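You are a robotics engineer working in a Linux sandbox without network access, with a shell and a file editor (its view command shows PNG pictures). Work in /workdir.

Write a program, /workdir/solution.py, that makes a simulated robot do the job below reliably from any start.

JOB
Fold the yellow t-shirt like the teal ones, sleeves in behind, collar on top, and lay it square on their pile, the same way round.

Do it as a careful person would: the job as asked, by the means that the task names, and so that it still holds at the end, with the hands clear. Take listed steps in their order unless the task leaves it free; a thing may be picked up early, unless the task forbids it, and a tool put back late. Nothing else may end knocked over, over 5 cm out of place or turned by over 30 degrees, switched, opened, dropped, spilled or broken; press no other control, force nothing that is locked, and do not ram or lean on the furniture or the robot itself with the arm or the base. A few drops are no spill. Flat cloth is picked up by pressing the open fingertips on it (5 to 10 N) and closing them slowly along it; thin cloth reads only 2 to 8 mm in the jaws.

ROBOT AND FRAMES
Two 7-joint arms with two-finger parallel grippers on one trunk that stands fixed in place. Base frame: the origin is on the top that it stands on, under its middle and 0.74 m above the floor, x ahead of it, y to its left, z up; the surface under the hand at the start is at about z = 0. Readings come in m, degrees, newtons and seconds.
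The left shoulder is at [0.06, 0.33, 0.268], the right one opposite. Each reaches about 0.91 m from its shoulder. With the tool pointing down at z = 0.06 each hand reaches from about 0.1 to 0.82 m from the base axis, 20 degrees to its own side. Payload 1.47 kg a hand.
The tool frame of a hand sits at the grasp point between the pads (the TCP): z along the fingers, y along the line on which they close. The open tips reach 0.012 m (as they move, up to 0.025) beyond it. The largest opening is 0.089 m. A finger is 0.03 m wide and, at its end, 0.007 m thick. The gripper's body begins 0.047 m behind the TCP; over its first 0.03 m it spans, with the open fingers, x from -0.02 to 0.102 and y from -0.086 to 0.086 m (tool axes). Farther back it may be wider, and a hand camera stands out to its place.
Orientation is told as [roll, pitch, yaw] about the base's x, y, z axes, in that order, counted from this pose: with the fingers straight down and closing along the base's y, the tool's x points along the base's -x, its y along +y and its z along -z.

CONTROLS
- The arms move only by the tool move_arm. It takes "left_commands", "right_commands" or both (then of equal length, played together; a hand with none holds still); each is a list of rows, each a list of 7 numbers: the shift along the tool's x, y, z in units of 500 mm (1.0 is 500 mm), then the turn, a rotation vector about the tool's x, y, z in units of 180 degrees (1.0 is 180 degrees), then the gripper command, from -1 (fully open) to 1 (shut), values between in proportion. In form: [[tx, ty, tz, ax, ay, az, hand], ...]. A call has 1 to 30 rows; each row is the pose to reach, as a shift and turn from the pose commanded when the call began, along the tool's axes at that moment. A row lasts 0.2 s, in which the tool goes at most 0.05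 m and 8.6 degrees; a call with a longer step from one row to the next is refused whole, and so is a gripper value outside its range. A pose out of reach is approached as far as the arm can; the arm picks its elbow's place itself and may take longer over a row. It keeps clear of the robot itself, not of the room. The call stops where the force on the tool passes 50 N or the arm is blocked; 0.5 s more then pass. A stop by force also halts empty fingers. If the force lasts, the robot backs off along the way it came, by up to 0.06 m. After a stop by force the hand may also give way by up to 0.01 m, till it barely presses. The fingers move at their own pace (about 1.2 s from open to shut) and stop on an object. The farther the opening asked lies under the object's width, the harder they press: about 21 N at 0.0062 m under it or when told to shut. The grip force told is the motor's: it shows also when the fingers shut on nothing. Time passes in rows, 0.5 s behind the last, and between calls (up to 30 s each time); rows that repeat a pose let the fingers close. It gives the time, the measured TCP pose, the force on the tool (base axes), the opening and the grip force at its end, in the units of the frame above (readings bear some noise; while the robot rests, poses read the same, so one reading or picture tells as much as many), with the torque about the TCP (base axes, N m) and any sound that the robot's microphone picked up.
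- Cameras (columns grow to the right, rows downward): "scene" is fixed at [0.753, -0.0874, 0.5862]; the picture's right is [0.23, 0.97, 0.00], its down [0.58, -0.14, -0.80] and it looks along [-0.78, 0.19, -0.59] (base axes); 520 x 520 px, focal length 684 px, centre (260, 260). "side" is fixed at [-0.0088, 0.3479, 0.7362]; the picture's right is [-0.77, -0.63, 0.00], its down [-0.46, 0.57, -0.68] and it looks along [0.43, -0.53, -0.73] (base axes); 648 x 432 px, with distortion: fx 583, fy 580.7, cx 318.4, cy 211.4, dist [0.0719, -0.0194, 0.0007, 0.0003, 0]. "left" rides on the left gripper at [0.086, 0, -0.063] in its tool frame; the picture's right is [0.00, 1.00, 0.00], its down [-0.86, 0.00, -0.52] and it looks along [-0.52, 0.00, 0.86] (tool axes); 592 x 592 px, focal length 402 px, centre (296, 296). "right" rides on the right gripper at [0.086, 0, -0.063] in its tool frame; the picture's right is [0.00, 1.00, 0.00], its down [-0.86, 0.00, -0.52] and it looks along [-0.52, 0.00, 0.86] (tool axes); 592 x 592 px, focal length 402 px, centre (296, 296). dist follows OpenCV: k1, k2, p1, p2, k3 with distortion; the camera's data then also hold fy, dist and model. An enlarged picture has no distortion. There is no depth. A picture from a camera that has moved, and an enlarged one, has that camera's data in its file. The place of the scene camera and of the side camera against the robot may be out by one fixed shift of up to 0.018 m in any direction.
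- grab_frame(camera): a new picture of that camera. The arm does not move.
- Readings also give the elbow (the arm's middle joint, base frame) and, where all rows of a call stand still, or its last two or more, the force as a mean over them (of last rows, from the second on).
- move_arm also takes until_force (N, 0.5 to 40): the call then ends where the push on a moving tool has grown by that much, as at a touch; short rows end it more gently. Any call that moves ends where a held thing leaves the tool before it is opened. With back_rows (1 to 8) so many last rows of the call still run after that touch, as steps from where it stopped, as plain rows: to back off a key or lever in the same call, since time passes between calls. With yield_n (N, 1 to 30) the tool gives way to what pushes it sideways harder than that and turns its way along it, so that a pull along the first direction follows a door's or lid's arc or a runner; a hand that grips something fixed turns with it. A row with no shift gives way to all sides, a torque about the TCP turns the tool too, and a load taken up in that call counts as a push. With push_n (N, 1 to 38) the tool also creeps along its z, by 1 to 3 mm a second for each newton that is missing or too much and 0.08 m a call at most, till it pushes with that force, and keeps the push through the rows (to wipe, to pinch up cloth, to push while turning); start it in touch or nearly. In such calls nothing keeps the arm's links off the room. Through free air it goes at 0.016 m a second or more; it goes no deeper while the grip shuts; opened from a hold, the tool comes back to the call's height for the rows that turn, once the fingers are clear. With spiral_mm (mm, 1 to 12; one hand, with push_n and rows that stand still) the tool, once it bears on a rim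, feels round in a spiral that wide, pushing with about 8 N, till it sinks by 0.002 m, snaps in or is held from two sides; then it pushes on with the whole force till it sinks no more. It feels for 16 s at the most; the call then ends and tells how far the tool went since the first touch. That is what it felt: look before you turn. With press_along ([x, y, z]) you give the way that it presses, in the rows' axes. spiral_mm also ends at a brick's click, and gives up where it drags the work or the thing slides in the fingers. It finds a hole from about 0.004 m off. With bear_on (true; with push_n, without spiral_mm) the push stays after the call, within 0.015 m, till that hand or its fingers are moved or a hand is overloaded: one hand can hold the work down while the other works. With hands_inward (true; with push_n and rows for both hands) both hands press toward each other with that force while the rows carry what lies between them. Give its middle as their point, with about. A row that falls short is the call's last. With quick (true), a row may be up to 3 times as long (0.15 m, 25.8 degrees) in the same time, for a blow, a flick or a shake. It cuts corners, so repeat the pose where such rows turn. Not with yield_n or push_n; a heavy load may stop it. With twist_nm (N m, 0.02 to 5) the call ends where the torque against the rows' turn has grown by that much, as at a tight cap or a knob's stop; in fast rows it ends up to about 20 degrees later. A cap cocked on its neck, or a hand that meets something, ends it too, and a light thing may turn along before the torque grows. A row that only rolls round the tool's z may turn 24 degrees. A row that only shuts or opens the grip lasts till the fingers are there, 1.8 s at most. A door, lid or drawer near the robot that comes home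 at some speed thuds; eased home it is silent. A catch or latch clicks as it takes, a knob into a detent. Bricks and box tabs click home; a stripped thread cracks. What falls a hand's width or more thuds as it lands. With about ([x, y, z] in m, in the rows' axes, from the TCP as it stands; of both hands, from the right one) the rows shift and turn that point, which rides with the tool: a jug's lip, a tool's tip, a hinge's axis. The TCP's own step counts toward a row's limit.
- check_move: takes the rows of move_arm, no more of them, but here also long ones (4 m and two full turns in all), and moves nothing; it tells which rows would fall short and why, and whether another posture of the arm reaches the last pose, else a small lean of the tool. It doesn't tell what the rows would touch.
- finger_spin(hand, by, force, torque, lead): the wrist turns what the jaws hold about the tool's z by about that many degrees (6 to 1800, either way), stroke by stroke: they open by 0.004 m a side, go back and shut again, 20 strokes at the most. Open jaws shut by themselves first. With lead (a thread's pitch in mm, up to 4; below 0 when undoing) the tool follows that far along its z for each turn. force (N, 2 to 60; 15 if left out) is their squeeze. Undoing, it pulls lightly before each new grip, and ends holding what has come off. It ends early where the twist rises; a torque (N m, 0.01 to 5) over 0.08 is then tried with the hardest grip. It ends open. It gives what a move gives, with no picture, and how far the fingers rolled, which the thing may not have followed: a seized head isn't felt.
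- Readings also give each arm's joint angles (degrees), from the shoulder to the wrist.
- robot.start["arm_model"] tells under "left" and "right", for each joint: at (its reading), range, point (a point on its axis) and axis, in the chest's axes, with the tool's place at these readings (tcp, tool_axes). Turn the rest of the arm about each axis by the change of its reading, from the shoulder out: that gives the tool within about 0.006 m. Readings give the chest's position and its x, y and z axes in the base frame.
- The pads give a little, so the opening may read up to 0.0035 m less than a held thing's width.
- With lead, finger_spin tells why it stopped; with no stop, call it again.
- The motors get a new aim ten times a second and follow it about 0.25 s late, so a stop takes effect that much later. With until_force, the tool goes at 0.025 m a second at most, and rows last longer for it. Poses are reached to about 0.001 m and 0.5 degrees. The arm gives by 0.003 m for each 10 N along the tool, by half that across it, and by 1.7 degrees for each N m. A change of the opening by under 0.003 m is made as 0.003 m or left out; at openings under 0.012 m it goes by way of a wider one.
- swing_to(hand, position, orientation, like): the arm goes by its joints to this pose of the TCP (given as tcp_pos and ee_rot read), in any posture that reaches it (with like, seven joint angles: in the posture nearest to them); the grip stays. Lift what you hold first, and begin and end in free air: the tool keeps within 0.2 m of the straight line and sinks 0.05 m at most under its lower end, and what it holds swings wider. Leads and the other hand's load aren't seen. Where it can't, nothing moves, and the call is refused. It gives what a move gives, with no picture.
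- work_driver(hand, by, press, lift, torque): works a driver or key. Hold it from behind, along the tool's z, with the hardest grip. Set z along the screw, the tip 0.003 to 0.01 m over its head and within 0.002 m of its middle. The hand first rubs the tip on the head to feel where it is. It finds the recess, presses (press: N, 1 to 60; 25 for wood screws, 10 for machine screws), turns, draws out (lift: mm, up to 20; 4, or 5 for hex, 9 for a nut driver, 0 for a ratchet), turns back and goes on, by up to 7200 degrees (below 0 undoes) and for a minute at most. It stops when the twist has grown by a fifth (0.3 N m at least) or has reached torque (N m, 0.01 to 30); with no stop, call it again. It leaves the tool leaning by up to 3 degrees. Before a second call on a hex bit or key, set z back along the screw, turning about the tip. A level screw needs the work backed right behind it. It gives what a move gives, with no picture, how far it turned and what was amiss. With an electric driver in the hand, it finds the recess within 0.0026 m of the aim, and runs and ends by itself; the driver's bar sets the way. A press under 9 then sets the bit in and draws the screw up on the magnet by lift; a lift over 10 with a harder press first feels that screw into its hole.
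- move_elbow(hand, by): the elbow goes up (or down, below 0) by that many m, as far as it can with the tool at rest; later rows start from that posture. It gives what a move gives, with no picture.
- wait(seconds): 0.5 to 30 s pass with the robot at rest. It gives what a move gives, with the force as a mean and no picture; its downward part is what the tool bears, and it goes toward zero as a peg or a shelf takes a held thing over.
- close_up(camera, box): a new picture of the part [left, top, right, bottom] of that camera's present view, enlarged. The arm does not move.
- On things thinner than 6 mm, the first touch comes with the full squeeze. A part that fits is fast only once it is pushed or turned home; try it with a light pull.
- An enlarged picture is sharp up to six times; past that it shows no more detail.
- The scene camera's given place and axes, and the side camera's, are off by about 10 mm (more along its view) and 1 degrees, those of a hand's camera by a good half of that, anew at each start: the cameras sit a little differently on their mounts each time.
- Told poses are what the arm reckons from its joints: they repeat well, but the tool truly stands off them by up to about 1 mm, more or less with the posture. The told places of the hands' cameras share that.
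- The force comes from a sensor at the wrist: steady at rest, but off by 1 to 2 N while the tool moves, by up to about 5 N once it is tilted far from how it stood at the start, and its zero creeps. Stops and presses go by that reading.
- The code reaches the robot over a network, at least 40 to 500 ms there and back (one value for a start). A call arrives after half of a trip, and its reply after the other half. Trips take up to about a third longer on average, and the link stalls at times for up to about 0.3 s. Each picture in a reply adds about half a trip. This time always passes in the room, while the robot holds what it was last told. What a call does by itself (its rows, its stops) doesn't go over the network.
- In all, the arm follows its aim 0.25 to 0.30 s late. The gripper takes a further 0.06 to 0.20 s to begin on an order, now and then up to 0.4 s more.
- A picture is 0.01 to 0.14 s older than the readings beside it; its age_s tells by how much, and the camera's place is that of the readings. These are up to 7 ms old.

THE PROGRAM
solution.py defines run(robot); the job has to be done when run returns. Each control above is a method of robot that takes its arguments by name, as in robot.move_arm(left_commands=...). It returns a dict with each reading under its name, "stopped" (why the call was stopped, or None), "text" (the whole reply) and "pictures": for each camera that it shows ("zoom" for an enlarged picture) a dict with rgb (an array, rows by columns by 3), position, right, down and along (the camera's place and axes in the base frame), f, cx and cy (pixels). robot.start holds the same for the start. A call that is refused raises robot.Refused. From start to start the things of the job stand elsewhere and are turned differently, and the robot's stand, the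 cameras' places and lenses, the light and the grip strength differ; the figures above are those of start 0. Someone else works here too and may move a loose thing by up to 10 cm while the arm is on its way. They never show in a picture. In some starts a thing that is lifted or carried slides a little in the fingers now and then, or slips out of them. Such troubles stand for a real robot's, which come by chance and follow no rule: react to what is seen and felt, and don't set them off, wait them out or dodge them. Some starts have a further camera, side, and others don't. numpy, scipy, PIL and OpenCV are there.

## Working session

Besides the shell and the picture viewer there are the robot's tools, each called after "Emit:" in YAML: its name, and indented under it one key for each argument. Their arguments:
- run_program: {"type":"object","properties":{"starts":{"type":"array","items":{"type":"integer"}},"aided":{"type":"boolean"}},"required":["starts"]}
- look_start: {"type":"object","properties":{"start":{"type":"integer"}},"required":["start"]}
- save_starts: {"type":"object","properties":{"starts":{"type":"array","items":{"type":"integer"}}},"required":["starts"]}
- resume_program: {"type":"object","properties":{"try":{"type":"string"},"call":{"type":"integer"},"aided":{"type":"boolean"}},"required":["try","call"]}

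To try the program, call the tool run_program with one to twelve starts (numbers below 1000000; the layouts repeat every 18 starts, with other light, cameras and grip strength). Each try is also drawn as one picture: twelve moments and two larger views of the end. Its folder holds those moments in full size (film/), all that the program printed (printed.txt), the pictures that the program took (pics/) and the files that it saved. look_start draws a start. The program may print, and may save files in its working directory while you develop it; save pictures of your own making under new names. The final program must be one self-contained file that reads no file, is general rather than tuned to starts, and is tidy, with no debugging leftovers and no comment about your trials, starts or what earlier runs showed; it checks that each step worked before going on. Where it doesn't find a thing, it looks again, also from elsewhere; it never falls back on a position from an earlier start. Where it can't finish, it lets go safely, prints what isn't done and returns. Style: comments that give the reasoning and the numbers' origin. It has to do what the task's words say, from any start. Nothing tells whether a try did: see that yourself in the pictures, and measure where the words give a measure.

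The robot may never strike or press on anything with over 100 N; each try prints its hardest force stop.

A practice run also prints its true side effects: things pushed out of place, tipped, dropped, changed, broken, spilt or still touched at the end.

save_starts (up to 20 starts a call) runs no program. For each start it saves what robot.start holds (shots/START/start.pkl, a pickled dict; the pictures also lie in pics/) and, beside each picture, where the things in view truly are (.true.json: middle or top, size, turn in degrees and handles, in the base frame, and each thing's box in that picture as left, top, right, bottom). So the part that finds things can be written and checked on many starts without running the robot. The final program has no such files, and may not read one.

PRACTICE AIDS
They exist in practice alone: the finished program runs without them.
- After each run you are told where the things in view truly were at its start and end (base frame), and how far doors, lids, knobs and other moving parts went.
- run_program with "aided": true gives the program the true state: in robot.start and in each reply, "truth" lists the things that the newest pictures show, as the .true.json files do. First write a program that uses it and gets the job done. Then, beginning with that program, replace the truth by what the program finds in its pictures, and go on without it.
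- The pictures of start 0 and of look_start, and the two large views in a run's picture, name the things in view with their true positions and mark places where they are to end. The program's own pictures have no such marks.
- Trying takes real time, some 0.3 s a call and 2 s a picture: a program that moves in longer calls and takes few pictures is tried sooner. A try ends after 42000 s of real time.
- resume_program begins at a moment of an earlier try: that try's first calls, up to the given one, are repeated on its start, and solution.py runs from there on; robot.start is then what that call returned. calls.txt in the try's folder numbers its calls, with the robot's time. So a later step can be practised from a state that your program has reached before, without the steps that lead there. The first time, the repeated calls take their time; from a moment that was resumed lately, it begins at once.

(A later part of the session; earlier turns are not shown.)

View /workdir/view/m1.png

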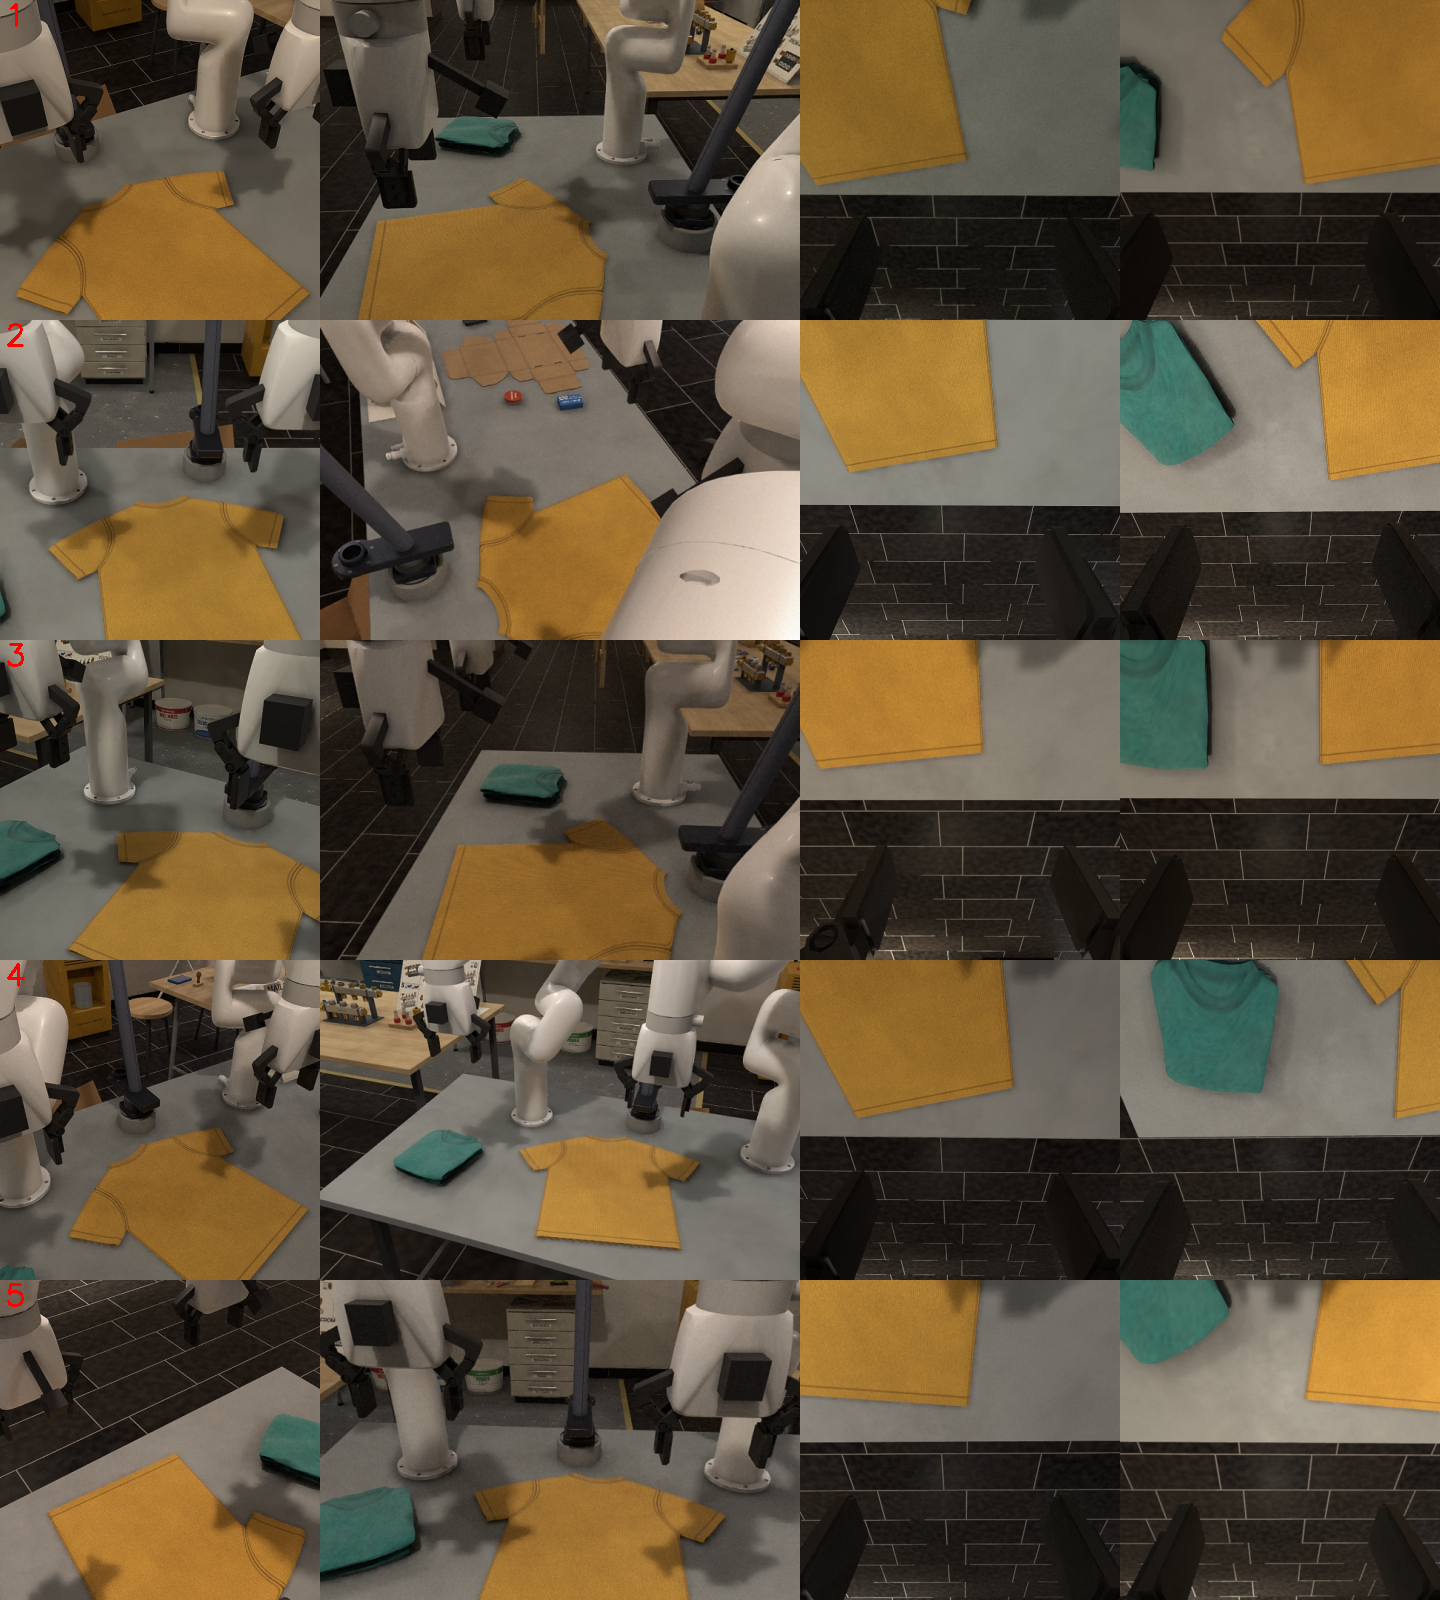

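View /workdir/view/m3.png

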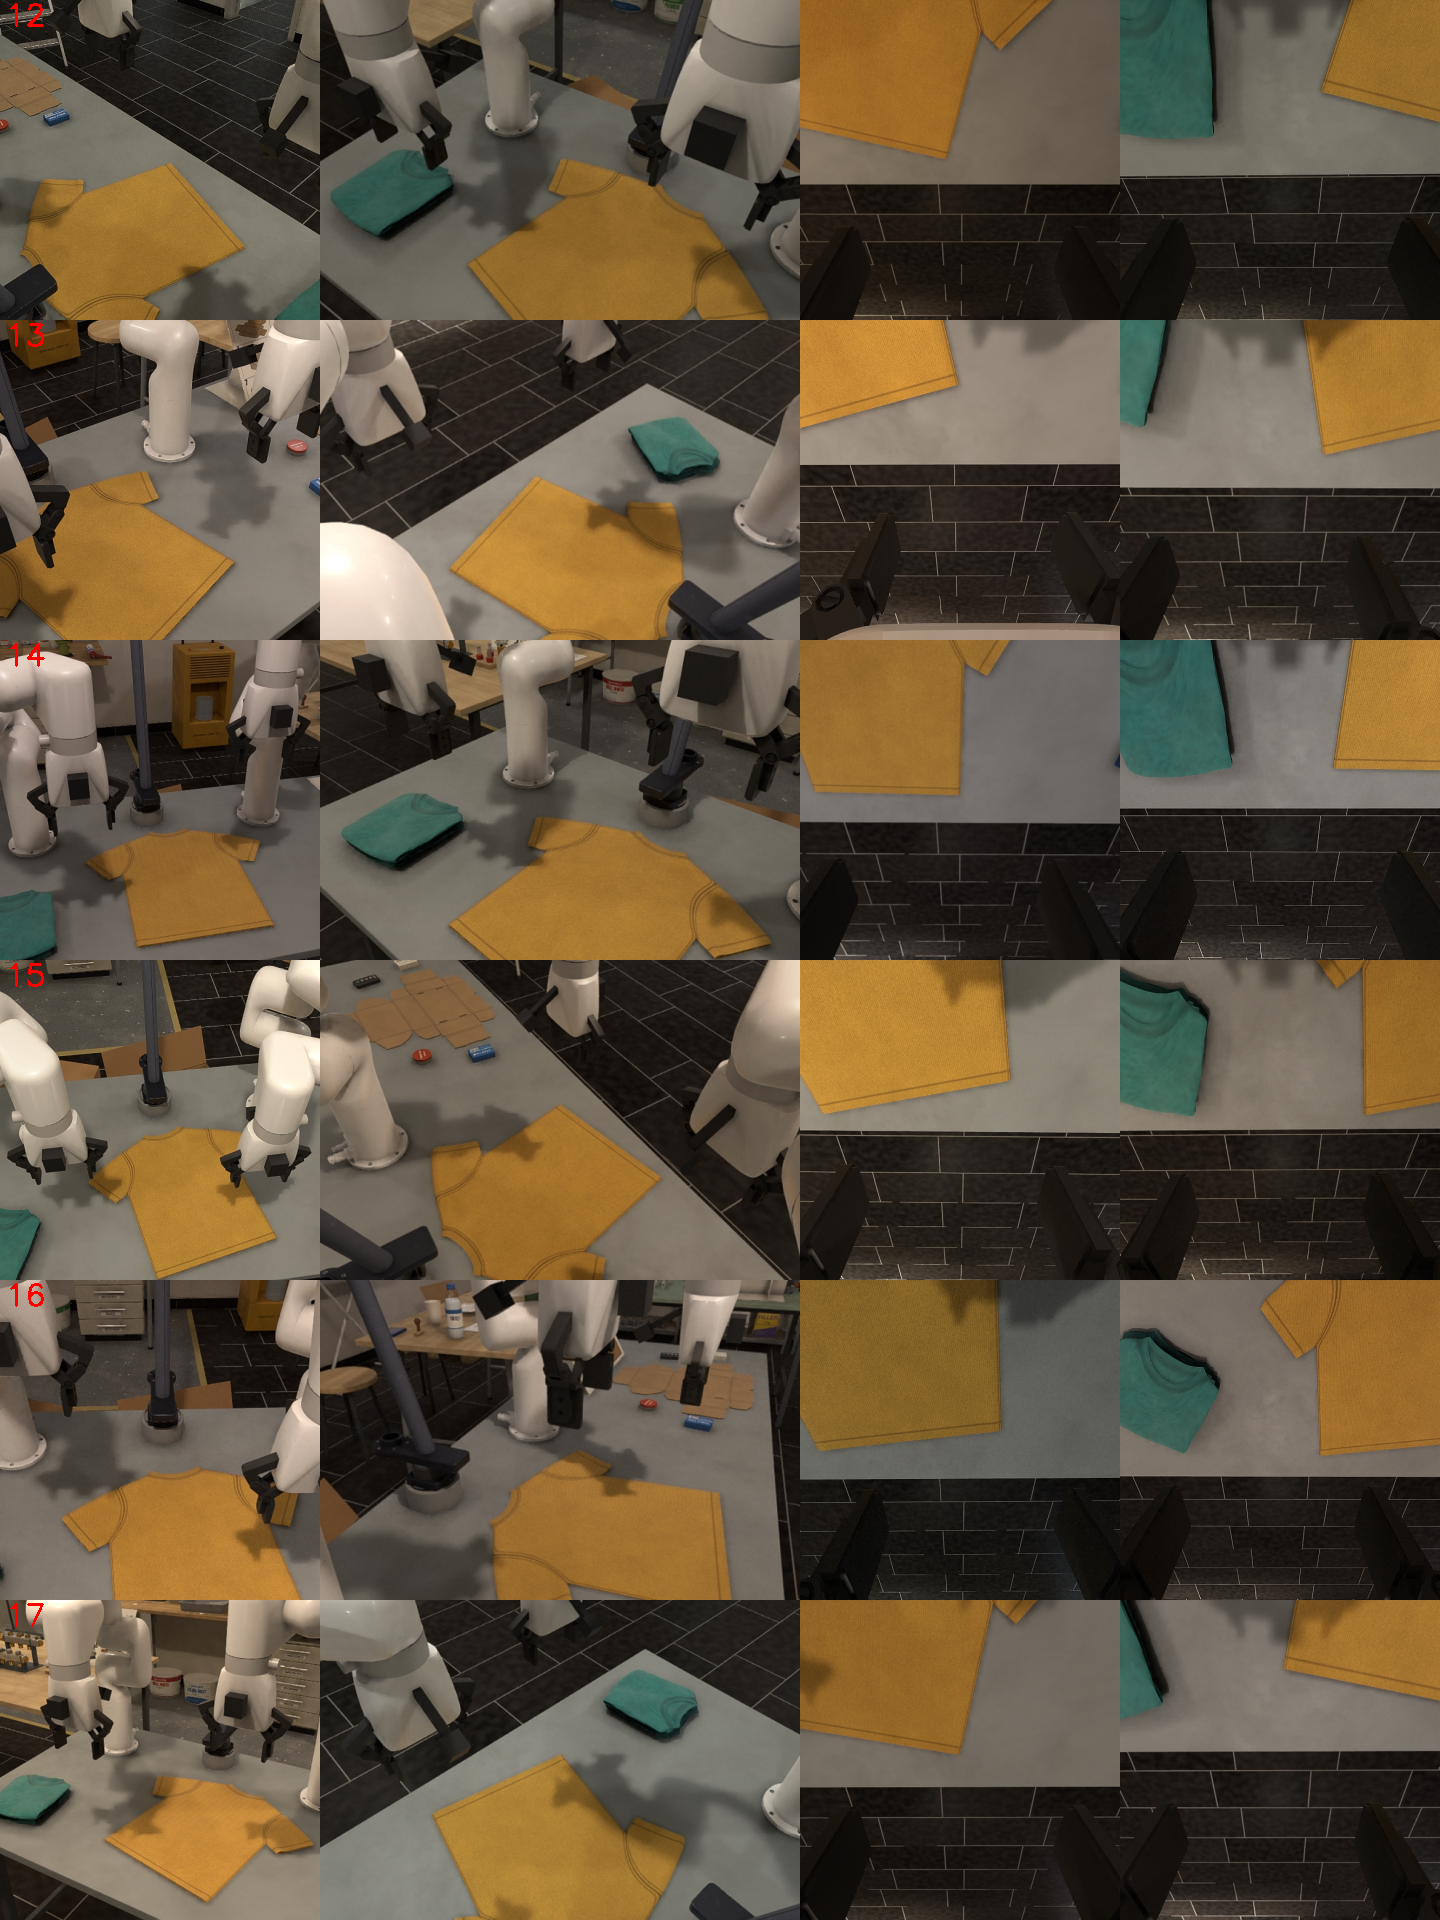

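```bash
cd /workdir; mkdir -p dev; cat > dev/lib.py <<'E'
import time, pickle
import numpy as np, cv2
from scipy.spatial.transform import Rotation as Rot, Slerp
np.set_printoptions(precision=4, suppress=True, linewidth=160)
R0 = np.diag([-1., 1., -1.])
def rot(roll=0, pitch=0, yaw=0):
    return Rot.from_euler('xyz', [roll, pitch, yaw], degrees=True).as_matrix() @ R0
def rpy(R):
    return Rot.from_matrix(R @ R0).as_euler('xyz', degrees=True)
def gcmd(opening): return float(np.clip(1 - 2 * opening / 0.089, -1, 1))
class Bot:
    def __init__(s, robot):
        s.r = robot; s.last = robot.start; s.n = 0
        s.g = {h: gcmd(robot.start[h + '_opening']) if robot.start[h + '_opening'] > 0.012 else 1.0 for h in ('left', 'right')}
        s.truth = {}
        s.upd(robot.start)
    def upd(s, r):
        if 'left_tcp_pos' in r: s.last = r
        t = r.get('truth')
        if t:
            for x in (t['things'] if isinstance(t, dict) else t):
                k = x['name']
                if 'teal' in k: k = 'teal_top' if x['centre'][2] > 0.02 else 'teal_low'
                s.truth[k] = x
        return r
    def pose(s, h):
        return np.array(s.last[h + '_tcp_pos'], float), rot(*s.last[h + '_ee_rot'])
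    def show(s, tag=''):
        r = s.last
        print(tag, 't=%.1f' % r['t'], 'stopped', r.get('stopped'))
        for h in ('left', 'right'):
            print('   ', h, r[h + '_tcp_pos'], r[h + '_ee_rot'], 'F', r[h + '_ft_force'], 'op', r[h + '_opening'], 'gf', r[h + '_grip_force'], 'j', r[h + '_joint angles'])
    def rows(s, h, seq):
        p0, Rc = s.pose(h)
        out = []
        for p, R, g in seq:
            out.append([*(Rc.T @ (p - p0) / 0.5), *(Rot.from_matrix(Rc.T @ R).as_rotvec() / np.pi), g])
        return [[float(v) for v in r] for r in out]
    def play(s, seqs, **kw):
        n = len(next(iter(seqs.values())))
        for i in range(0, n, 30):
            a = {h + '_commands': s.rows(h, q[i:i + 30]) for h, q in seqs.items()}
            r = s.upd(s.r.move_arm(**a, **kw))
            for h, q in seqs.items(): s.g[h] = q[min(i + 29, n - 1)][2]
            if r['stopped']:
                print('STOP', r['stopped']); break
        return r
    def path(s, ways, step=0.04, turn=7.5, hold=0, **kw):
        """ways: hand -> list of (p,R,g) waypoints (None keeps)"""
        cur = {h: (*s.pose(h), s.g[h]) for h in ways}
        seqs = {h: [] for h in ways}
        for k in range(len(next(iter(ways.values())))):
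            nxt = {}; n = 1
            for h in ways:
                p, R, g = ways[h][k]
                p = cur[h][0] if p is None else np.array(p, float); R = cur[h][1] if R is None else R; g = cur[h][2] if g is None else g
                nxt[h] = (p, R, g)
                n = max(n, int(np.ceil(np.linalg.norm(p - cur[h][0]) / step)), int(np.ceil(np.degrees(Rot.from_matrix(cur[h][1].T @ R).magnitude()) / turn)))
            for h in ways:
                rv = Rot.from_matrix(cur[h][1].T @ nxt[h][1]).as_rotvec()
                for i in range(1, n + 1):
                    f = i / n
                    seqs[h].append((cur[h][0] + f * (nxt[h][0] - cur[h][0]), cur[h][1] @ Rot.from_rotvec(f * rv).as_matrix(), cur[h][2] + f * (nxt[h][2] - cur[h][2])))
            cur = nxt
        for h in ways: seqs[h] += [seqs[h][-1]] * hold
        return s.play(seqs, **kw)
    def go(s, h, p=None, R=None, g=None, **kw):
        return s.path({h: [(p, R, g)]}, **kw)
    def grip(s, hands, g, n=8, hold=2, **kw):
        a = {}
        for h in hands:
            g0 = s.g[h]
            a[h + '_commands'] = [[0, 0, 0, 0, 0, 0, float(g0 + (g - g0) * min(1, (i + 1) / n))] for i in range(n + hold)]
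            s.g[h] = g
        return s.upd(s.r.move_arm(**a, **kw))
    def pic(s, cam, name=None):
        r = s.upd(s.r.grab_frame(camera=cam))
        p = r['pictures'][cam]
        if name:
            cv2.imwrite(name + '.png', p['rgb'][:, :, ::-1]); pickle.dump(p, open(name + '.pkl', 'wb'))
        return p
def shirt_frame(t):
    oc = np.array(t['own_corners'])[:, :2]
    hem = (oc[0] + oc[1]) / 2; neck = np.array(t['neck'])[:2]
    u = (hem - neck) / np.linalg.norm(hem - neck)
    return neck, u, np.array([-u[1], u[0]]), np.linalg.norm(hem - neck)
E
cat > dev/e1.py <<'E'
def run(robot):
    b = Bot(robot)
    print(b.truth)
    neck, u, v, L = shirt_frame(b.truth['yellow t-shirt'])
    c = neck + u * 0.2
    t0=time.time()
    r = b.path({'left': [((0.3, 0.4, 0.3), rot(0, 0, 45), None)], 'right': [((c[0]+0.04, c[1], 0.42), rot(0, 31, 0), None)]})
    print(r.keys(), list(r.get('pictures', {})), time.time()-t0); print(r['text'])
    b.pic('right', 'over'); b.show('over')
    pc = b.truth['teal_top']['centre']
    b.go('right', (pc[0]+0.04, pc[1], 0.25), rot(0, 31, 0)); b.show('pile'); b.pic('right', 'pile')
    b.go('right', (pc[0]-0.02, pc[1]+0.05, 0.12), rot(0, -10, -30)); b.show('pile2'); b.pic('right', 'pile2')
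    # pinch the hem with the left hand, look with the right
    q = neck + u * (L - 0.03) + v * 0.10
    yaw = np.degrees(np.arctan2(u[1], u[0]))
    b.path({'left': [((q[0], q[1], 0.06), rot(0, 0, yaw), gcmd(0.05))], 'right': [((q[0]-0.03, q[1]-0.2, 0.1), rot(0, -25, 0), None)]})
    b.show('above')
    r = b.go('left', (q[0], q[1], 0.0), until_force=4, step=0.005); print(r['text'])
    b.pic('left', 'touch')
    r = b.grip(['left'], 1.0, n=12, hold=4, push_n=7); print(r['text'])
    b.pic('left', 'shut'); b.pic('side', 'shut_side')
    b.go('left', (q[0], q[1], 0.10), step=0.02); b.show('lift')
    b.pic('left', 'lift'); b.pic('side', 'lift_side'); b.pic('scene', 'lift_scene')
    print(b.truth)
    b.go('left', (q[0]-0.15, q[1], 0.12), step=0.02); b.go('left', (q[0]-0.25, q[1], 0.04), step=0.02); b.show('lift')
    b.pic('side', 'fold_side')
    b.grip(['left'], 0.0)
    b.go('left', (q[0]-0.25, q[1], 0.25), step=0.03)
    b.pic('side', 'rel_side');print(b.truth)
E
cat dev/lib.py dev/e1.py > solution.py
```

```text
(no output)
```

Emit:
run_program:
  starts: [0]
  aided: true

```text
start 0: the program ran to its end; ended at 38 s after 22 calls; force stops 0; side effects: none; picture: runs/002_start0/film.png
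truly, at the start (base frame, m): yellow t-shirt middle [0.278, 0.023, 0.002], its own corners (two of the hem, then the upper outer ends) [[0.452, 0.209, 0.002], [0.507, -0.087, 0.003], [0.221, -0.222, 0.003], [0.137, 0.231, 0.003]], the middle of its top edge [0.101, -0.01, 0.002], 100% lying open; folded teal t-shirt middle [0.425, -0.343, 0.03], turned 94.0 degrees; folded teal t-shirt middle [0.42, -0.35, 0.01], turned 91.0 degrees
truly, at the end (base frame, m): yellow t-shirt middle [0.227, 0.052, 0.006], its own corners (two of the hem, then the upper outer ends) [[0.206, 0.192, 0.01], [0.384, 0.102, 0.003], [0.253, -0.2, 0.002], [0.143, 0.241, 0.001]], the middle of its top edge [0.116, 0.0, 0.002], 64% lying open; folded teal t-shirt middle [0.425, -0.343, 0.03], turned 94.0 degrees; folded teal t-shirt middle [0.42, -0.35, 0.01], turned 91.0 degrees
.4]
right_elbow: [0.0311, -0.2271, 0.5459]
left joints allow a turn about the tool's z of: [30.0, -360.0]
chest position: [-0.0001, -0.0001, 0.2678]
chest axes: [[1.0, 0.0, 0.0001], [0.0, 1.0, 0.0], [-0.0001, 0.0, 1.0]]
lift t=25.2 stopped None
    left [0.4308, 0.1541, 0.0973] [-0.1, 0.4, 10.9] F [0.0, 0.0, -0.6] op 0.0039 gf 21.7 j [56.1, 1.3, -30.9, 139.5, 1.6, 39.7, -145.1]
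    right [0.4014, -0.0463, 0.1] [-0.1, -24.7, 0.2] F [-0.1, -0.2, 0.2] op 0.0888 gf 0.0 j [-44.8, -18.2, 91.6, 148.7, -1.3, 14.2, -129.4]
{'yellow t-shirt': {'name': 'yellow t-shirt', 'centre': [0.293, 0.041, 0.012], 'corners': [[0.522, -0.034, 0.002], [0.169, 0.249, 0.003], [0.093, 0.048, 0.002], [0.26, -0.209, 0.003]], 'top_z': 0.092, 'own_corners': [[0.461, 0.168, 0.057], [0.522, -0.034, 0.002], [0.249, -0.204, 0.003], [0.16, 0.24, 0.003]], 'lies_open': 0.95, 'neck': [0.119, 0.002, 0.002]}, 'teal_top': {'name': 'folded teal t-shirt', 'centre': [0.425, -0.343, 0.03], 'size': [0.18, 0.199, 0.02], 'yaw': 94.0, 'tilt': 0, 'foot_top_z': [0.02, 0.041]}, 'teal_low': {'name': 'folded teal t-shirt', 'centre': [0.42, -0.35, 0.01], 'size': [0.18, 0.199, 0.02], 'yaw': 91.0, 'tilt': 0, 'foot_top_z': [-0.002, 0.022]}, 'shelf pin box': {'name': 'shelf pin box', 'centre': [0.39, 0.505, 0.009], 'size': [0.062, 0.04, 0.018], 'yaw': 174.0, 'tilt': 0, 'foot_top_z': [0.0, 0.018]}}
lift t=30.9 stopped None
    left [0.1808, 0.1542, 0.0409] [-0.1, 0.3, 10.8] F [0.3, 0.1, 0.3] op 0.0039 gf 21.1 j [62.6, -29.4, -11.8, 179.9, -11.2, 29.5, -107.1]
    right [0.4014, -0.0463, 0.1] [-0.1, -24.7, 0.2] F [-0.3, -0.1, 0.0] op 0.0888 gf 0.2 j [-44.8, -18.2, 91.6, 148.7, -1.4, 14.2, -129.4]
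{'yellow t-shirt': {'name': 'yellow t-shirt', 'centre': [0.227, 0.052, 0.006], 'corners': [[0.384, 0.102, 0.003], [0.151, 0.251, 0.002], [0.114, -0.053, 0.002], [0.265, -0.205, 0.003]], 'top_z': 0.044, 'own_corners': [[0.206, 0.192, 0.01], [0.384, 0.102, 0.003], [0.253, -0.2, 0.002], [0.143, 0.241, 0.001]], 'lies_open': 0.64, 'neck': [0.116, 0.0, 0.002]}, 'teal_top': {'name': 'folded teal t-shirt', 'centre': [0.425, -0.343, 0.03], 'size': [0.18, 0.199, 0.02], 'yaw': 94.0, 'tilt': 0, 'foot_top_z': [0.02, 0.041]}, 'teal_low': {'name': 'folded teal t-shirt', 'centre': [0.42, -0.35, 0.01], 'size': [0.18, 0.199, 0.02], 'yaw': 91.0, 'tilt': 0, 'foot_top_z': [-0.002, 0.022]}, 'shelf pin box': {'name': 'shelf pin box', 'centre': [0.39, 0.505, 0.009], 'size': [0.062, 0.04, 0.018], 'yaw': 174.0, 'tilt': 0, 'foot_top_z': [0.0, 0.018]}}
```

```bash
cd /workdir; ls -R runs/002_start0 | head -70; cat runs/002_start0/calls.txt | cut -c1-200; grep -v "^chest\|elbow" runs/002_start0/printed.txt | cut -c1-250 | head -70
```

```text
runs/002_start0:
calls.txt
film
film.png
fold_side.pkl
fold_side.png
lift.pkl
lift.png
lift_scene.pkl
lift_scene.png
lift_side.pkl
lift_side.png
over.pkl
over.png
pics
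pile.pkl
pile.png
pile2.pkl
pile2.png
printed.txt
rel_side.pkl
rel_side.png
shut.pkl
shut.png
shut_side.pkl
shut_side.png
solution.py
touch.pkl
touch.png

runs/002_start0/film:
00_0s.png
01_6s.png
02_6s.png
03_13s.png
04_13s.png
05_23s.png
06_23s.png
07_26s.png
08_26s.png
09_35s.png
10_35s.png
11_38s.png

runs/002_start0/pics:
000_left.json
000_left.png
000_right.json
000_right.png
000_scene.json
000_scene.png
000_side.json
000_side.png
002_right.json
002_right.png
005_right.json
005_right.png
007_right.json
007_right.png
011_left.json
011_left.png
014_left.json
014_left.png
015_side.json
015_side.png
017_left.json
017_left.png
018_side.json
018_side.png
019_scene.json
1 2.0 s move_arm
2 2.3 s grab_frame
3 6.3 s move_arm
4 6.5 s grab_frame
5 9.7 s move_arm
6 9.9 s grab_frame
7 13.0 s move_arm
8 15.5 s move_arm
9 15.7 s grab_frame
10 22.9 s move_arm
11 23.1 s grab_frame
12 23.5 s grab_frame
13 25.2 s move_arm
14 25.4 s grab_frame
15 25.8 s grab_frame
16 26.1 s grab_frame
17 28.7 s move_arm
18 30.9 s move_arm
19 31.1 s grab_frame
20 35.0 s move_arm
21 37.1 s move_arm
22 37.4 s grab_frame
{'yellow t-shirt': {'name': 'yellow t-shirt', 'centre': [0.278, 0.023, 0.002], 'corners': [[0.507, -0.087, 0.003], [0.452, 0.209, 0.002], [0.137, 0.231, 0.003], [0.221, -0.222, 0.003]], 'top_z': 0.009, 'own_corners': [[0.452, 0.209, 0.002], [0.507, -
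t: 2.0
left_tcp_pos: [0.2994, 0.4002, 0.2997]
left_ee_rot: [-0.1, -0.2, 45.0]
left_ft_force: [-0.3, 0.0, 0.0]
left_ft_torque: [0.0, -0.05, 0.01]
left_opening: 0.0888
left_grip_force: 0.1
left_joint angles: [25.8, -54.3, -26.6, 141.8, -21.4, 89.3, -125.3]
right_tcp_pos: [0.3372, 0.0271, 0.4196]
right_ee_rot: [0.0, 30.8, 0.2]
right_ft_force: [-0.9, 0.0, -0.2]
right_ft_torque: [0.03, -0.06, 0.01]
right_opening: 0.0888
right_grip_force: 0.0
right_joint angles: [54.7, 19.4, -21.1, 62.3, 28.0, 123.4, -136.4]
left joints allow a turn about the tool's z of: [120.0, -360.0]
right joints allow a turn about the tool's z of: [330.0, -40.0]
over t=2.0 stopped None
    left [0.2994, 0.4002, 0.2997] [-0.1, -0.2, 45.0] F [-0.3, 0.0, 0.0] op 0.0888 gf 0.1 j [25.8, -54.3, -26.6, 141.8, -21.4, 89.3, -125.3]
    right [0.3372, 0.0271, 0.4196] [0.0, 30.8, 0.2] F [-0.9, 0.0, -0.2] op 0.0888 gf 0.0 j [54.7, 19.4, -21.1, 62.3, 28.0, 123.4, -136.4]
pile t=6.3 stopped None
    left [0.2996, 0.4003, 0.3006] [-0.1, -0.2, 44.8] F [-0.2, 0.3, -0.3] op 0.0888 gf 0.0 j [25.9, -54.3, -26.6, 141.6, -21.5, 89.4, -125.4]
    right [0.4636, -0.3437, 0.249] [-0.1, 31.1, 0.0] F [-0.6, 0.3, -0.1] op 0.0888 gf 0.2 j [-30.4, 15.4, 33.1, 96.3, -6.5, 102.0, -175.4]
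pile2 t=9.7 stopped None
    left [0.2996, 0.4003, 0.3006] [-0.1, -0.2, 44.8] F [-0.3, 0.2, -0.4] op 0.0888 gf 0.1 j [25.9, -54.3, -26.6, 141.6, -21.5, 89.4, -125.4]
    right [0.4046, -0.2922, 0.1211] [0.0, -9.9, -30.4] F [-0.2, -0.5, 0.2] op 0.0888 gf 0.0 j [-28.1, -23.8, 39.9, 157.5, 15.3, 34.4, -151.5]
above t=13.0 stopped None
    left [0.432, 0.1537, 0.0585] [-0.1, 0.4, 10.7] F [-0.2, 0.1, 0.2] op 0.0499 gf 0.1 j [57.5, 8.0, -31.7, 140.5, 8.3, 33.2, -150.2]
    right [0.4013, -0.0459, 0.1] [-0.1, -24.7, 0.3] F [-0.3, -0.1, 0.1] op 0.0888 gf 0.2 j [-44.9, -18.2, 91.7, 148.6, -1.4, 14.2, -129.4]
STOP stopped in row 9 (left hand): the force on the tool changed by as much as was asked; the commanded pose now lies on the row's line, as far along as the tool got
t: 15.5
left_tcp_pos: [0.4324, 0.1535, 0.0263]
left_ee_rot: [-0.2, 0.3, 10.7]
left_ft_force: [0.2, 0.1, 2.0]
left_ft_torque: [-0.03, -0.04, 0.0]
left_opening: 0.0499
left_grip_force: 0.3
left_joint angles: [54.9, 13.9, -28.1, 140.7, 14.6, 27.9, -154.8]
right_tcp_pos: [0.4013, -0.0463, 0.1]
right_ee_rot: [-0.1, -24.7, 0.2]
right_ft_force: [-0.2, -0.2, 0.2]
right_ft_torque: [0.01, -0.04, 0.01]
right_opening: 0.0888
right_grip_force: 0.1
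right_joint angles: [-44.8, -18.2, 91.6, 148.7, -1.3, 14.2, -129.4]
left joints allow a turn about the tool's z of: [30.0, -360.0]
stopped in row 9 (left hand): the force on the tool changed by as much as was asked; the commanded pose now lies on the row's line, as far along as the tool got
t: 22.9
left_tcp_pos: [0.4326, 0.1535, 0.0275]
left_ee_rot: [-0.2, 0.3, 11.0]
left_ft_force: [-0.5, 0.5, 7.1]
left_mean force: [-0.38, 0.13, 7.23]
left_ft_torque: [0.0, -0.07, 0.0]
left_opening: 0.0039
left_grip_force: 21.0
left_joint angles: [54.6, 13.6, -27.9, 140.6, 14.3, 28.1, -154.3]
right_tcp_pos: [0.4014, -0.0463, 0.1001]
right_ee_rot: [-0.1, -24.7, 0.2]
right_ft_force: [-0.3, -0.1, 0.0]
right_mean force: [-0.23, -0.16, 0.14]
right_ft_torque: [0.0, -0.05, 0.0]
right_opening: 0.0888
right_grip_force: 0.0
right_joint angles: [-44.8, -18.2, 91.6, 148.7, -1.3, 14.2, -129.4]
left joints allow a turn about the tool's z of: [30.0, -360.0]
lift t=25.2 stopped None
    left [0.4308, 0.1541, 0.0973] [-0.1, 0.4, 10.9] F [0.0, 0.0, -0.6] op 0.0039 gf 21.7 j [56.1, 1.3, -30.9, 139.5, 1.6, 39.7, -145.1]
    right [0.4014, -0.0463, 0.1] [-0.1, -24.7, 0.2] F [-0.1, -0.2, 0.2] op 0.0888 gf 0.0 j [-44.8, -18.2, 91.6, 148.7, -1.3, 14.2, -129.4]
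{'yellow t-shirt': {'name': 'yellow t-shirt', 'centre': [0.293, 0.041, 0.012], 'corners': [[0.522, -0.034, 0.002], [0.169, 0.249, 0.003], [0.093, 0.048, 0.002], [0.26, -0.209, 0.003]], 'top_z': 0.092, 'own_corners': [[0.461, 0.168, 0.057], [0.522, -0
```

View /workdir/runs/002_start0/film.png

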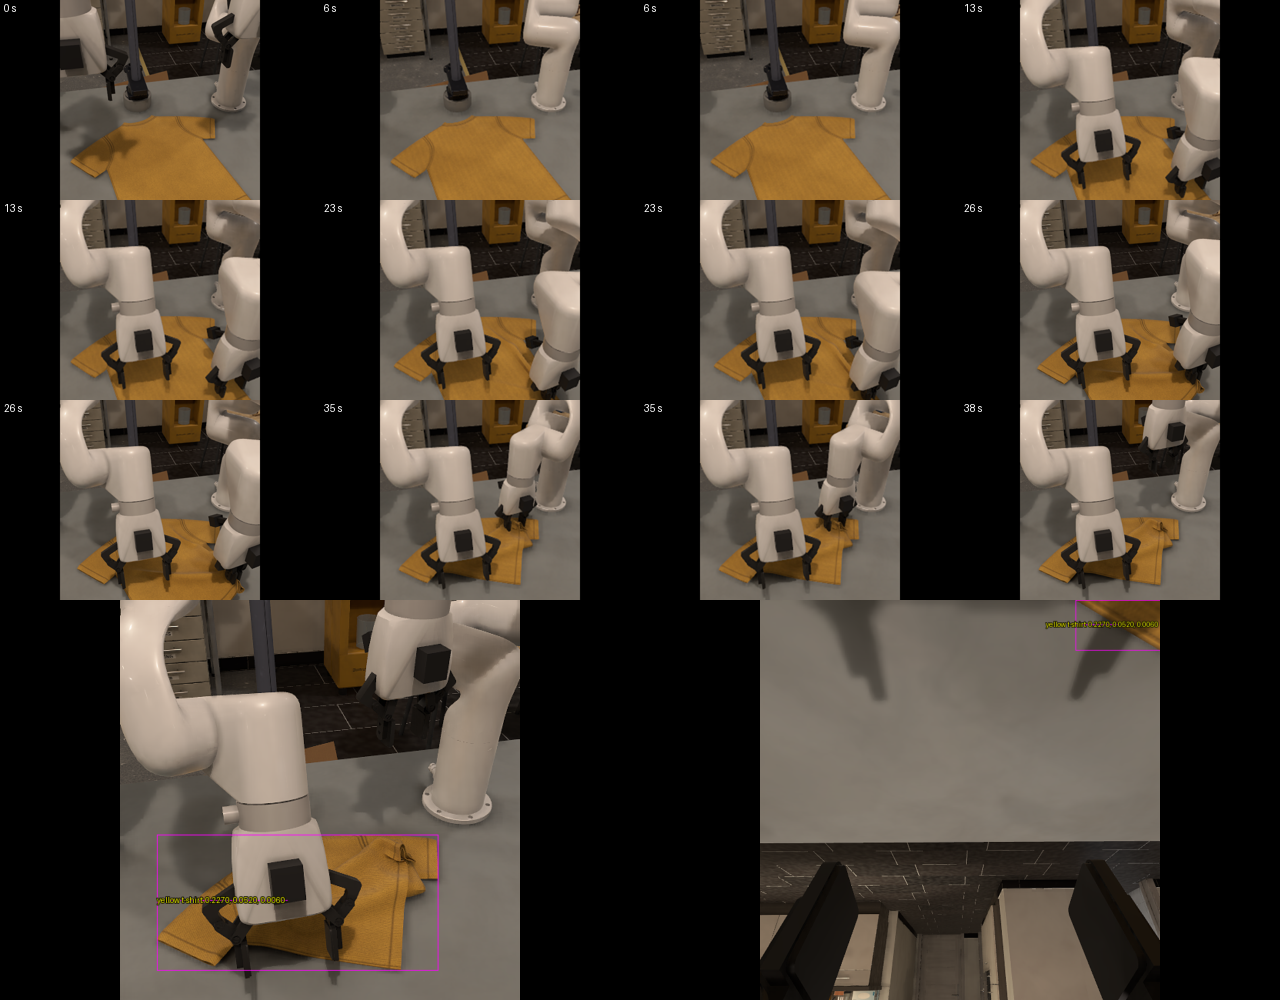

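```bash
cd /workdir; cat > mo.py <<'E'
import sys,cv2,numpy as np,os
# usage: mo.py out cols height files...
out,cols,h=sys.argv[1],int(sys.argv[2]),int(sys.argv[3]); fs=sys.argv[4:]
ims=[]
for f in fs:
    im=cv2.imread(f)
    if im is None: continue
    im=cv2.resize(im,(int(im.shape[1]*h/im.shape[0]),h),interpolation=cv2.INTER_AREA if h<im.shape[0] else cv2.INTER_CUBIC)
    cv2.putText(im,(os.path.basename(os.path.dirname(f))+'/' if os.environ.get('D') else '')+os.path.basename(f)[:-4],(4,16),0,0.5,(0,255,0),1); ims.append(im)
rows=[np.hstack(ims[i:i+cols]) for i in range(0,len(ims),cols)]
W=max(r.shape[1] for r in rows)
cv2.imwrite(out,np.vstack([np.pad(r,((0,0),(0,W-r.shape[1]),(0,0))) for r in rows]))
E
cd runs/002_start0; python3 ../../mo.py ../../view/a.png 3 520 over.png pile.png pile2.png touch.png shut.png lift.png shut_side.png rel_side.png; ls -l --time-style=full-iso . pics | awk '{print $7,$9}' | head -40
```

```text
 
 
00:00:00.000000000 calls.txt
19:23:51.433179733 film
00:00:00.000000000 film.png
19:21:52.256917314 fold_side.pkl
19:21:52.253174035 fold_side.png
19:19:11.928428396 lift.pkl
19:19:11.925166371 lift.png
19:19:31.542209153 lift_scene.pkl
19:19:31.541167309 lift_scene.png
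19:19:21.294634603 lift_side.pkl
19:19:21.293166819 lift_side.png
19:14:13.112227806 over.pkl
19:14:13.109152085 over.png
19:23:37.850031859 pics
19:14:29.562072358 pile.pkl
19:14:29.561152872 pile.png
19:14:40.453153393 pile2.pkl
19:14:40.449153392 pile2.png
19:23:37.870106829 printed.txt
19:23:37.870106829 rel_side.pkl
19:23:37.869179085 rel_side.png
19:18:20.055220019 shut.pkl
19:18:20.053163891 shut.png
19:18:28.539299221 shut_side.pkl
19:18:28.537164297 shut_side.png
19:14:04.473612233 solution.py
19:15:22.519941991 touch.pkl
19:15:22.517155404 touch.png
 
 
 
00:00:00.000000000 000_left.json
00:00:00.000000000 000_left.png
00:00:00.000000000 000_right.json
00:00:00.000000000 000_right.png
00:00:00.000000000 000_scene.json
00:00:00.000000000 000_scene.png
00:00:00.000000000 000_side.json
```

View /workdir/view/a.png

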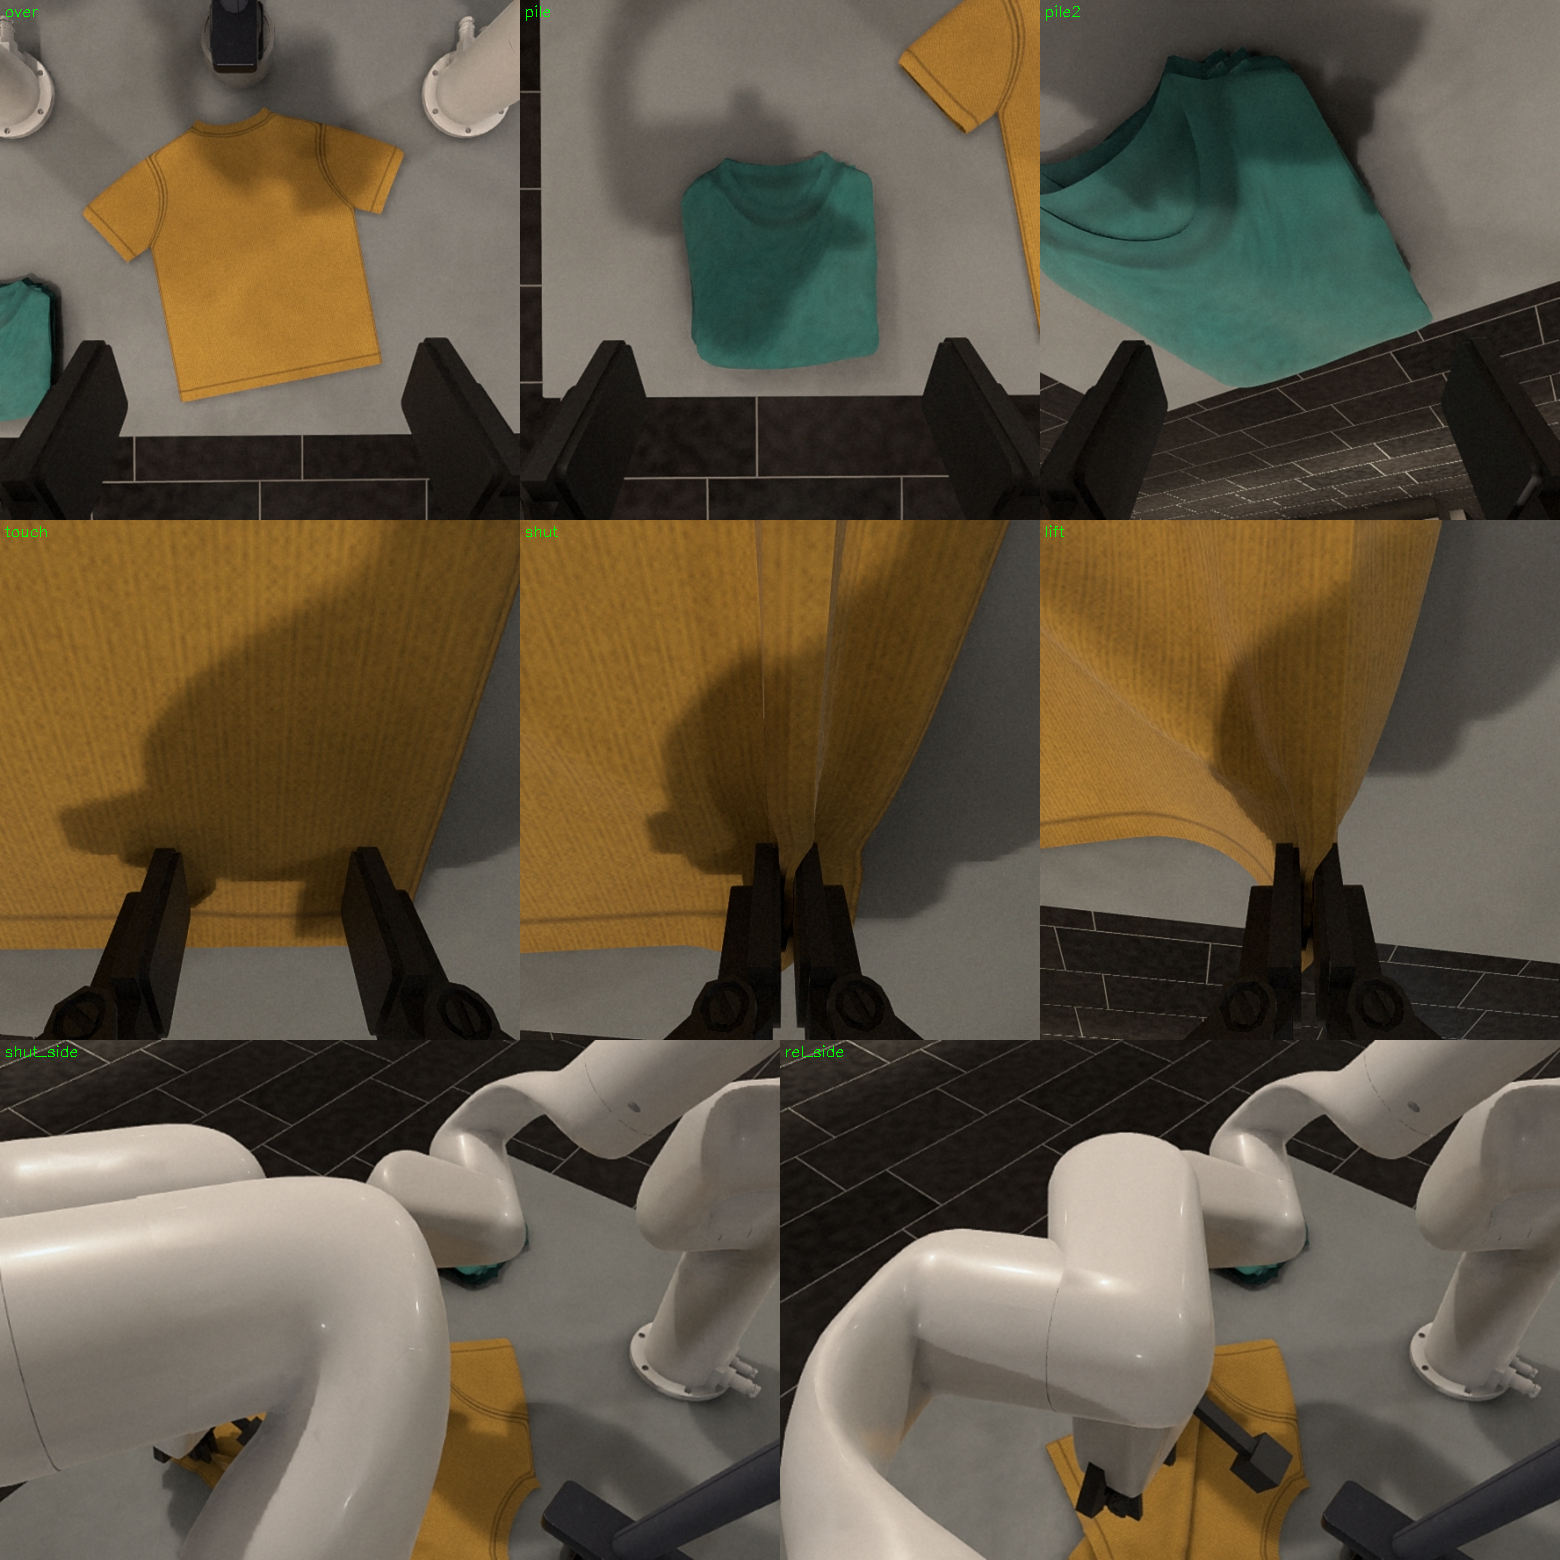

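```bash
cd /workdir; which gcc g++ cc clang; python3 -c "import numba" ; python3 -c "import mujoco"; pip list 2>/dev/null | head -30; cat > dev/vis.py <<'E'
import numpy as np, cv2, pickle
def project(p, P):
    d = P - np.asarray(p['position'])
    x = d @ np.asarray(p['right']); y = d @ np.asarray(p['down']); z = d @ np.asarray(p['along'])
    x = x / z; y = y / z
    if 'dist' in p:
        k1,k2,p1,p2,k3 = p['dist']; r2 = x*x+y*y; s = 1+k1*r2+k2*r2**2+k3*r2**3
        x, y = x*s+2*p1*x*y+p2*(r2+2*x*x), y*s+p1*(r2+2*y*y)+2*p2*x*y
    return np.stack([p['cx'] + p['f'] * x, p['cy'] + p.get('fy', p['f']) * y], -1)
def ortho(p, o, u, z, ur, vr, res=0.001):
    """rows: along u; columns: along v (left of u)"""
    v = np.array([-u[1], u[0]])
    U, V = np.meshgrid(np.arange(*ur, res), np.arange(*vr, res), indexing='ij')
    P = np.concatenate([o + U[..., None] * u + V[..., None] * v, np.full(U.shape + (1,), z)], -1)
    m = (project(p, P) - 0.5).astype(np.float32)
    return cv2.remap(p['rgb'], m[..., 0], m[..., 1], cv2.INTER_CUBIC)
def grid(im, ur, vr, res, step=0.05):
    im = np.ascontiguousarray(im); ov = im.copy()
    for a in np.arange(np.ceil(ur[0]/step)*step, ur[1], step):
        r = int(round((a-ur[0])/res)); cv2.line(ov,(0,r),(im.shape[1],r),(255,255,255),1); cv2.putText(im,'%.2f'%a,(0,r-2),0,0.35,(255,255,255),1)
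    for a in np.arange(np.ceil(vr[0]/step)*step, vr[1], step):
        c = int(round((a-vr[0])/res)); cv2.line(ov,(c,0),(c,im.shape[0]),(255,255,255),1); cv2.putText(im,'%.2f'%a,(c,10),0,0.35,(255,255,255),1)
    return cv2.addWeighted(im,0.75,ov,0.25,0)
E
python3 - <<'E'
import sys; sys.path.insert(0,'dev')
from vis import *
p=pickle.load(open('runs/002_start0/over.pkl','rb'))
neck=np.array([0.101,-0.01]); hem=np.array([0.4795,0.061]); u=(hem-neck)/np.linalg.norm(hem-neck)
ur,vr=(-0.05,0.43),(-0.27,0.27)
a=grid(ortho(p,neck,u,0.003,ur,vr,0.0007),ur,vr,0.0007)
p=pickle.load(open('runs/002_start0/pile.pkl','rb'))
c=np.array([0.425,-0.343]); u=np.array([np.cos(np.radians(4)),np.sin(np.radians(4))])
ur,vr=(-0.14,0.14),(-0.14,0.14)
b=grid(ortho(p,c,u,0.035,ur,vr,0.0004085),ur,vr,0.0004085)
h=min(len(a),len(b))
cv2.imwrite('view/a.png',np.hstack([a[:h],b[:h]])[:,:,::-1])
E
```

```text
which: no gcc in (/usr/local/sbin:/usr/local/bin:/usr/sbin:/usr/bin:/sbin:/bin)
which: no g++ in (/usr/local/sbin:/usr/local/bin:/usr/sbin:/usr/bin:/sbin:/bin)
which: no cc in (/usr/local/sbin:/usr/local/bin:/usr/sbin:/usr/bin:/sbin:/bin)
which: no clang in (/usr/local/sbin:/usr/local/bin:/usr/sbin:/usr/bin:/sbin:/bin)
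Traceback (most recent call last):
  File "<string>", line 1, in <module>
    import numba
ModuleNotFoundError: No module named 'numba'
```

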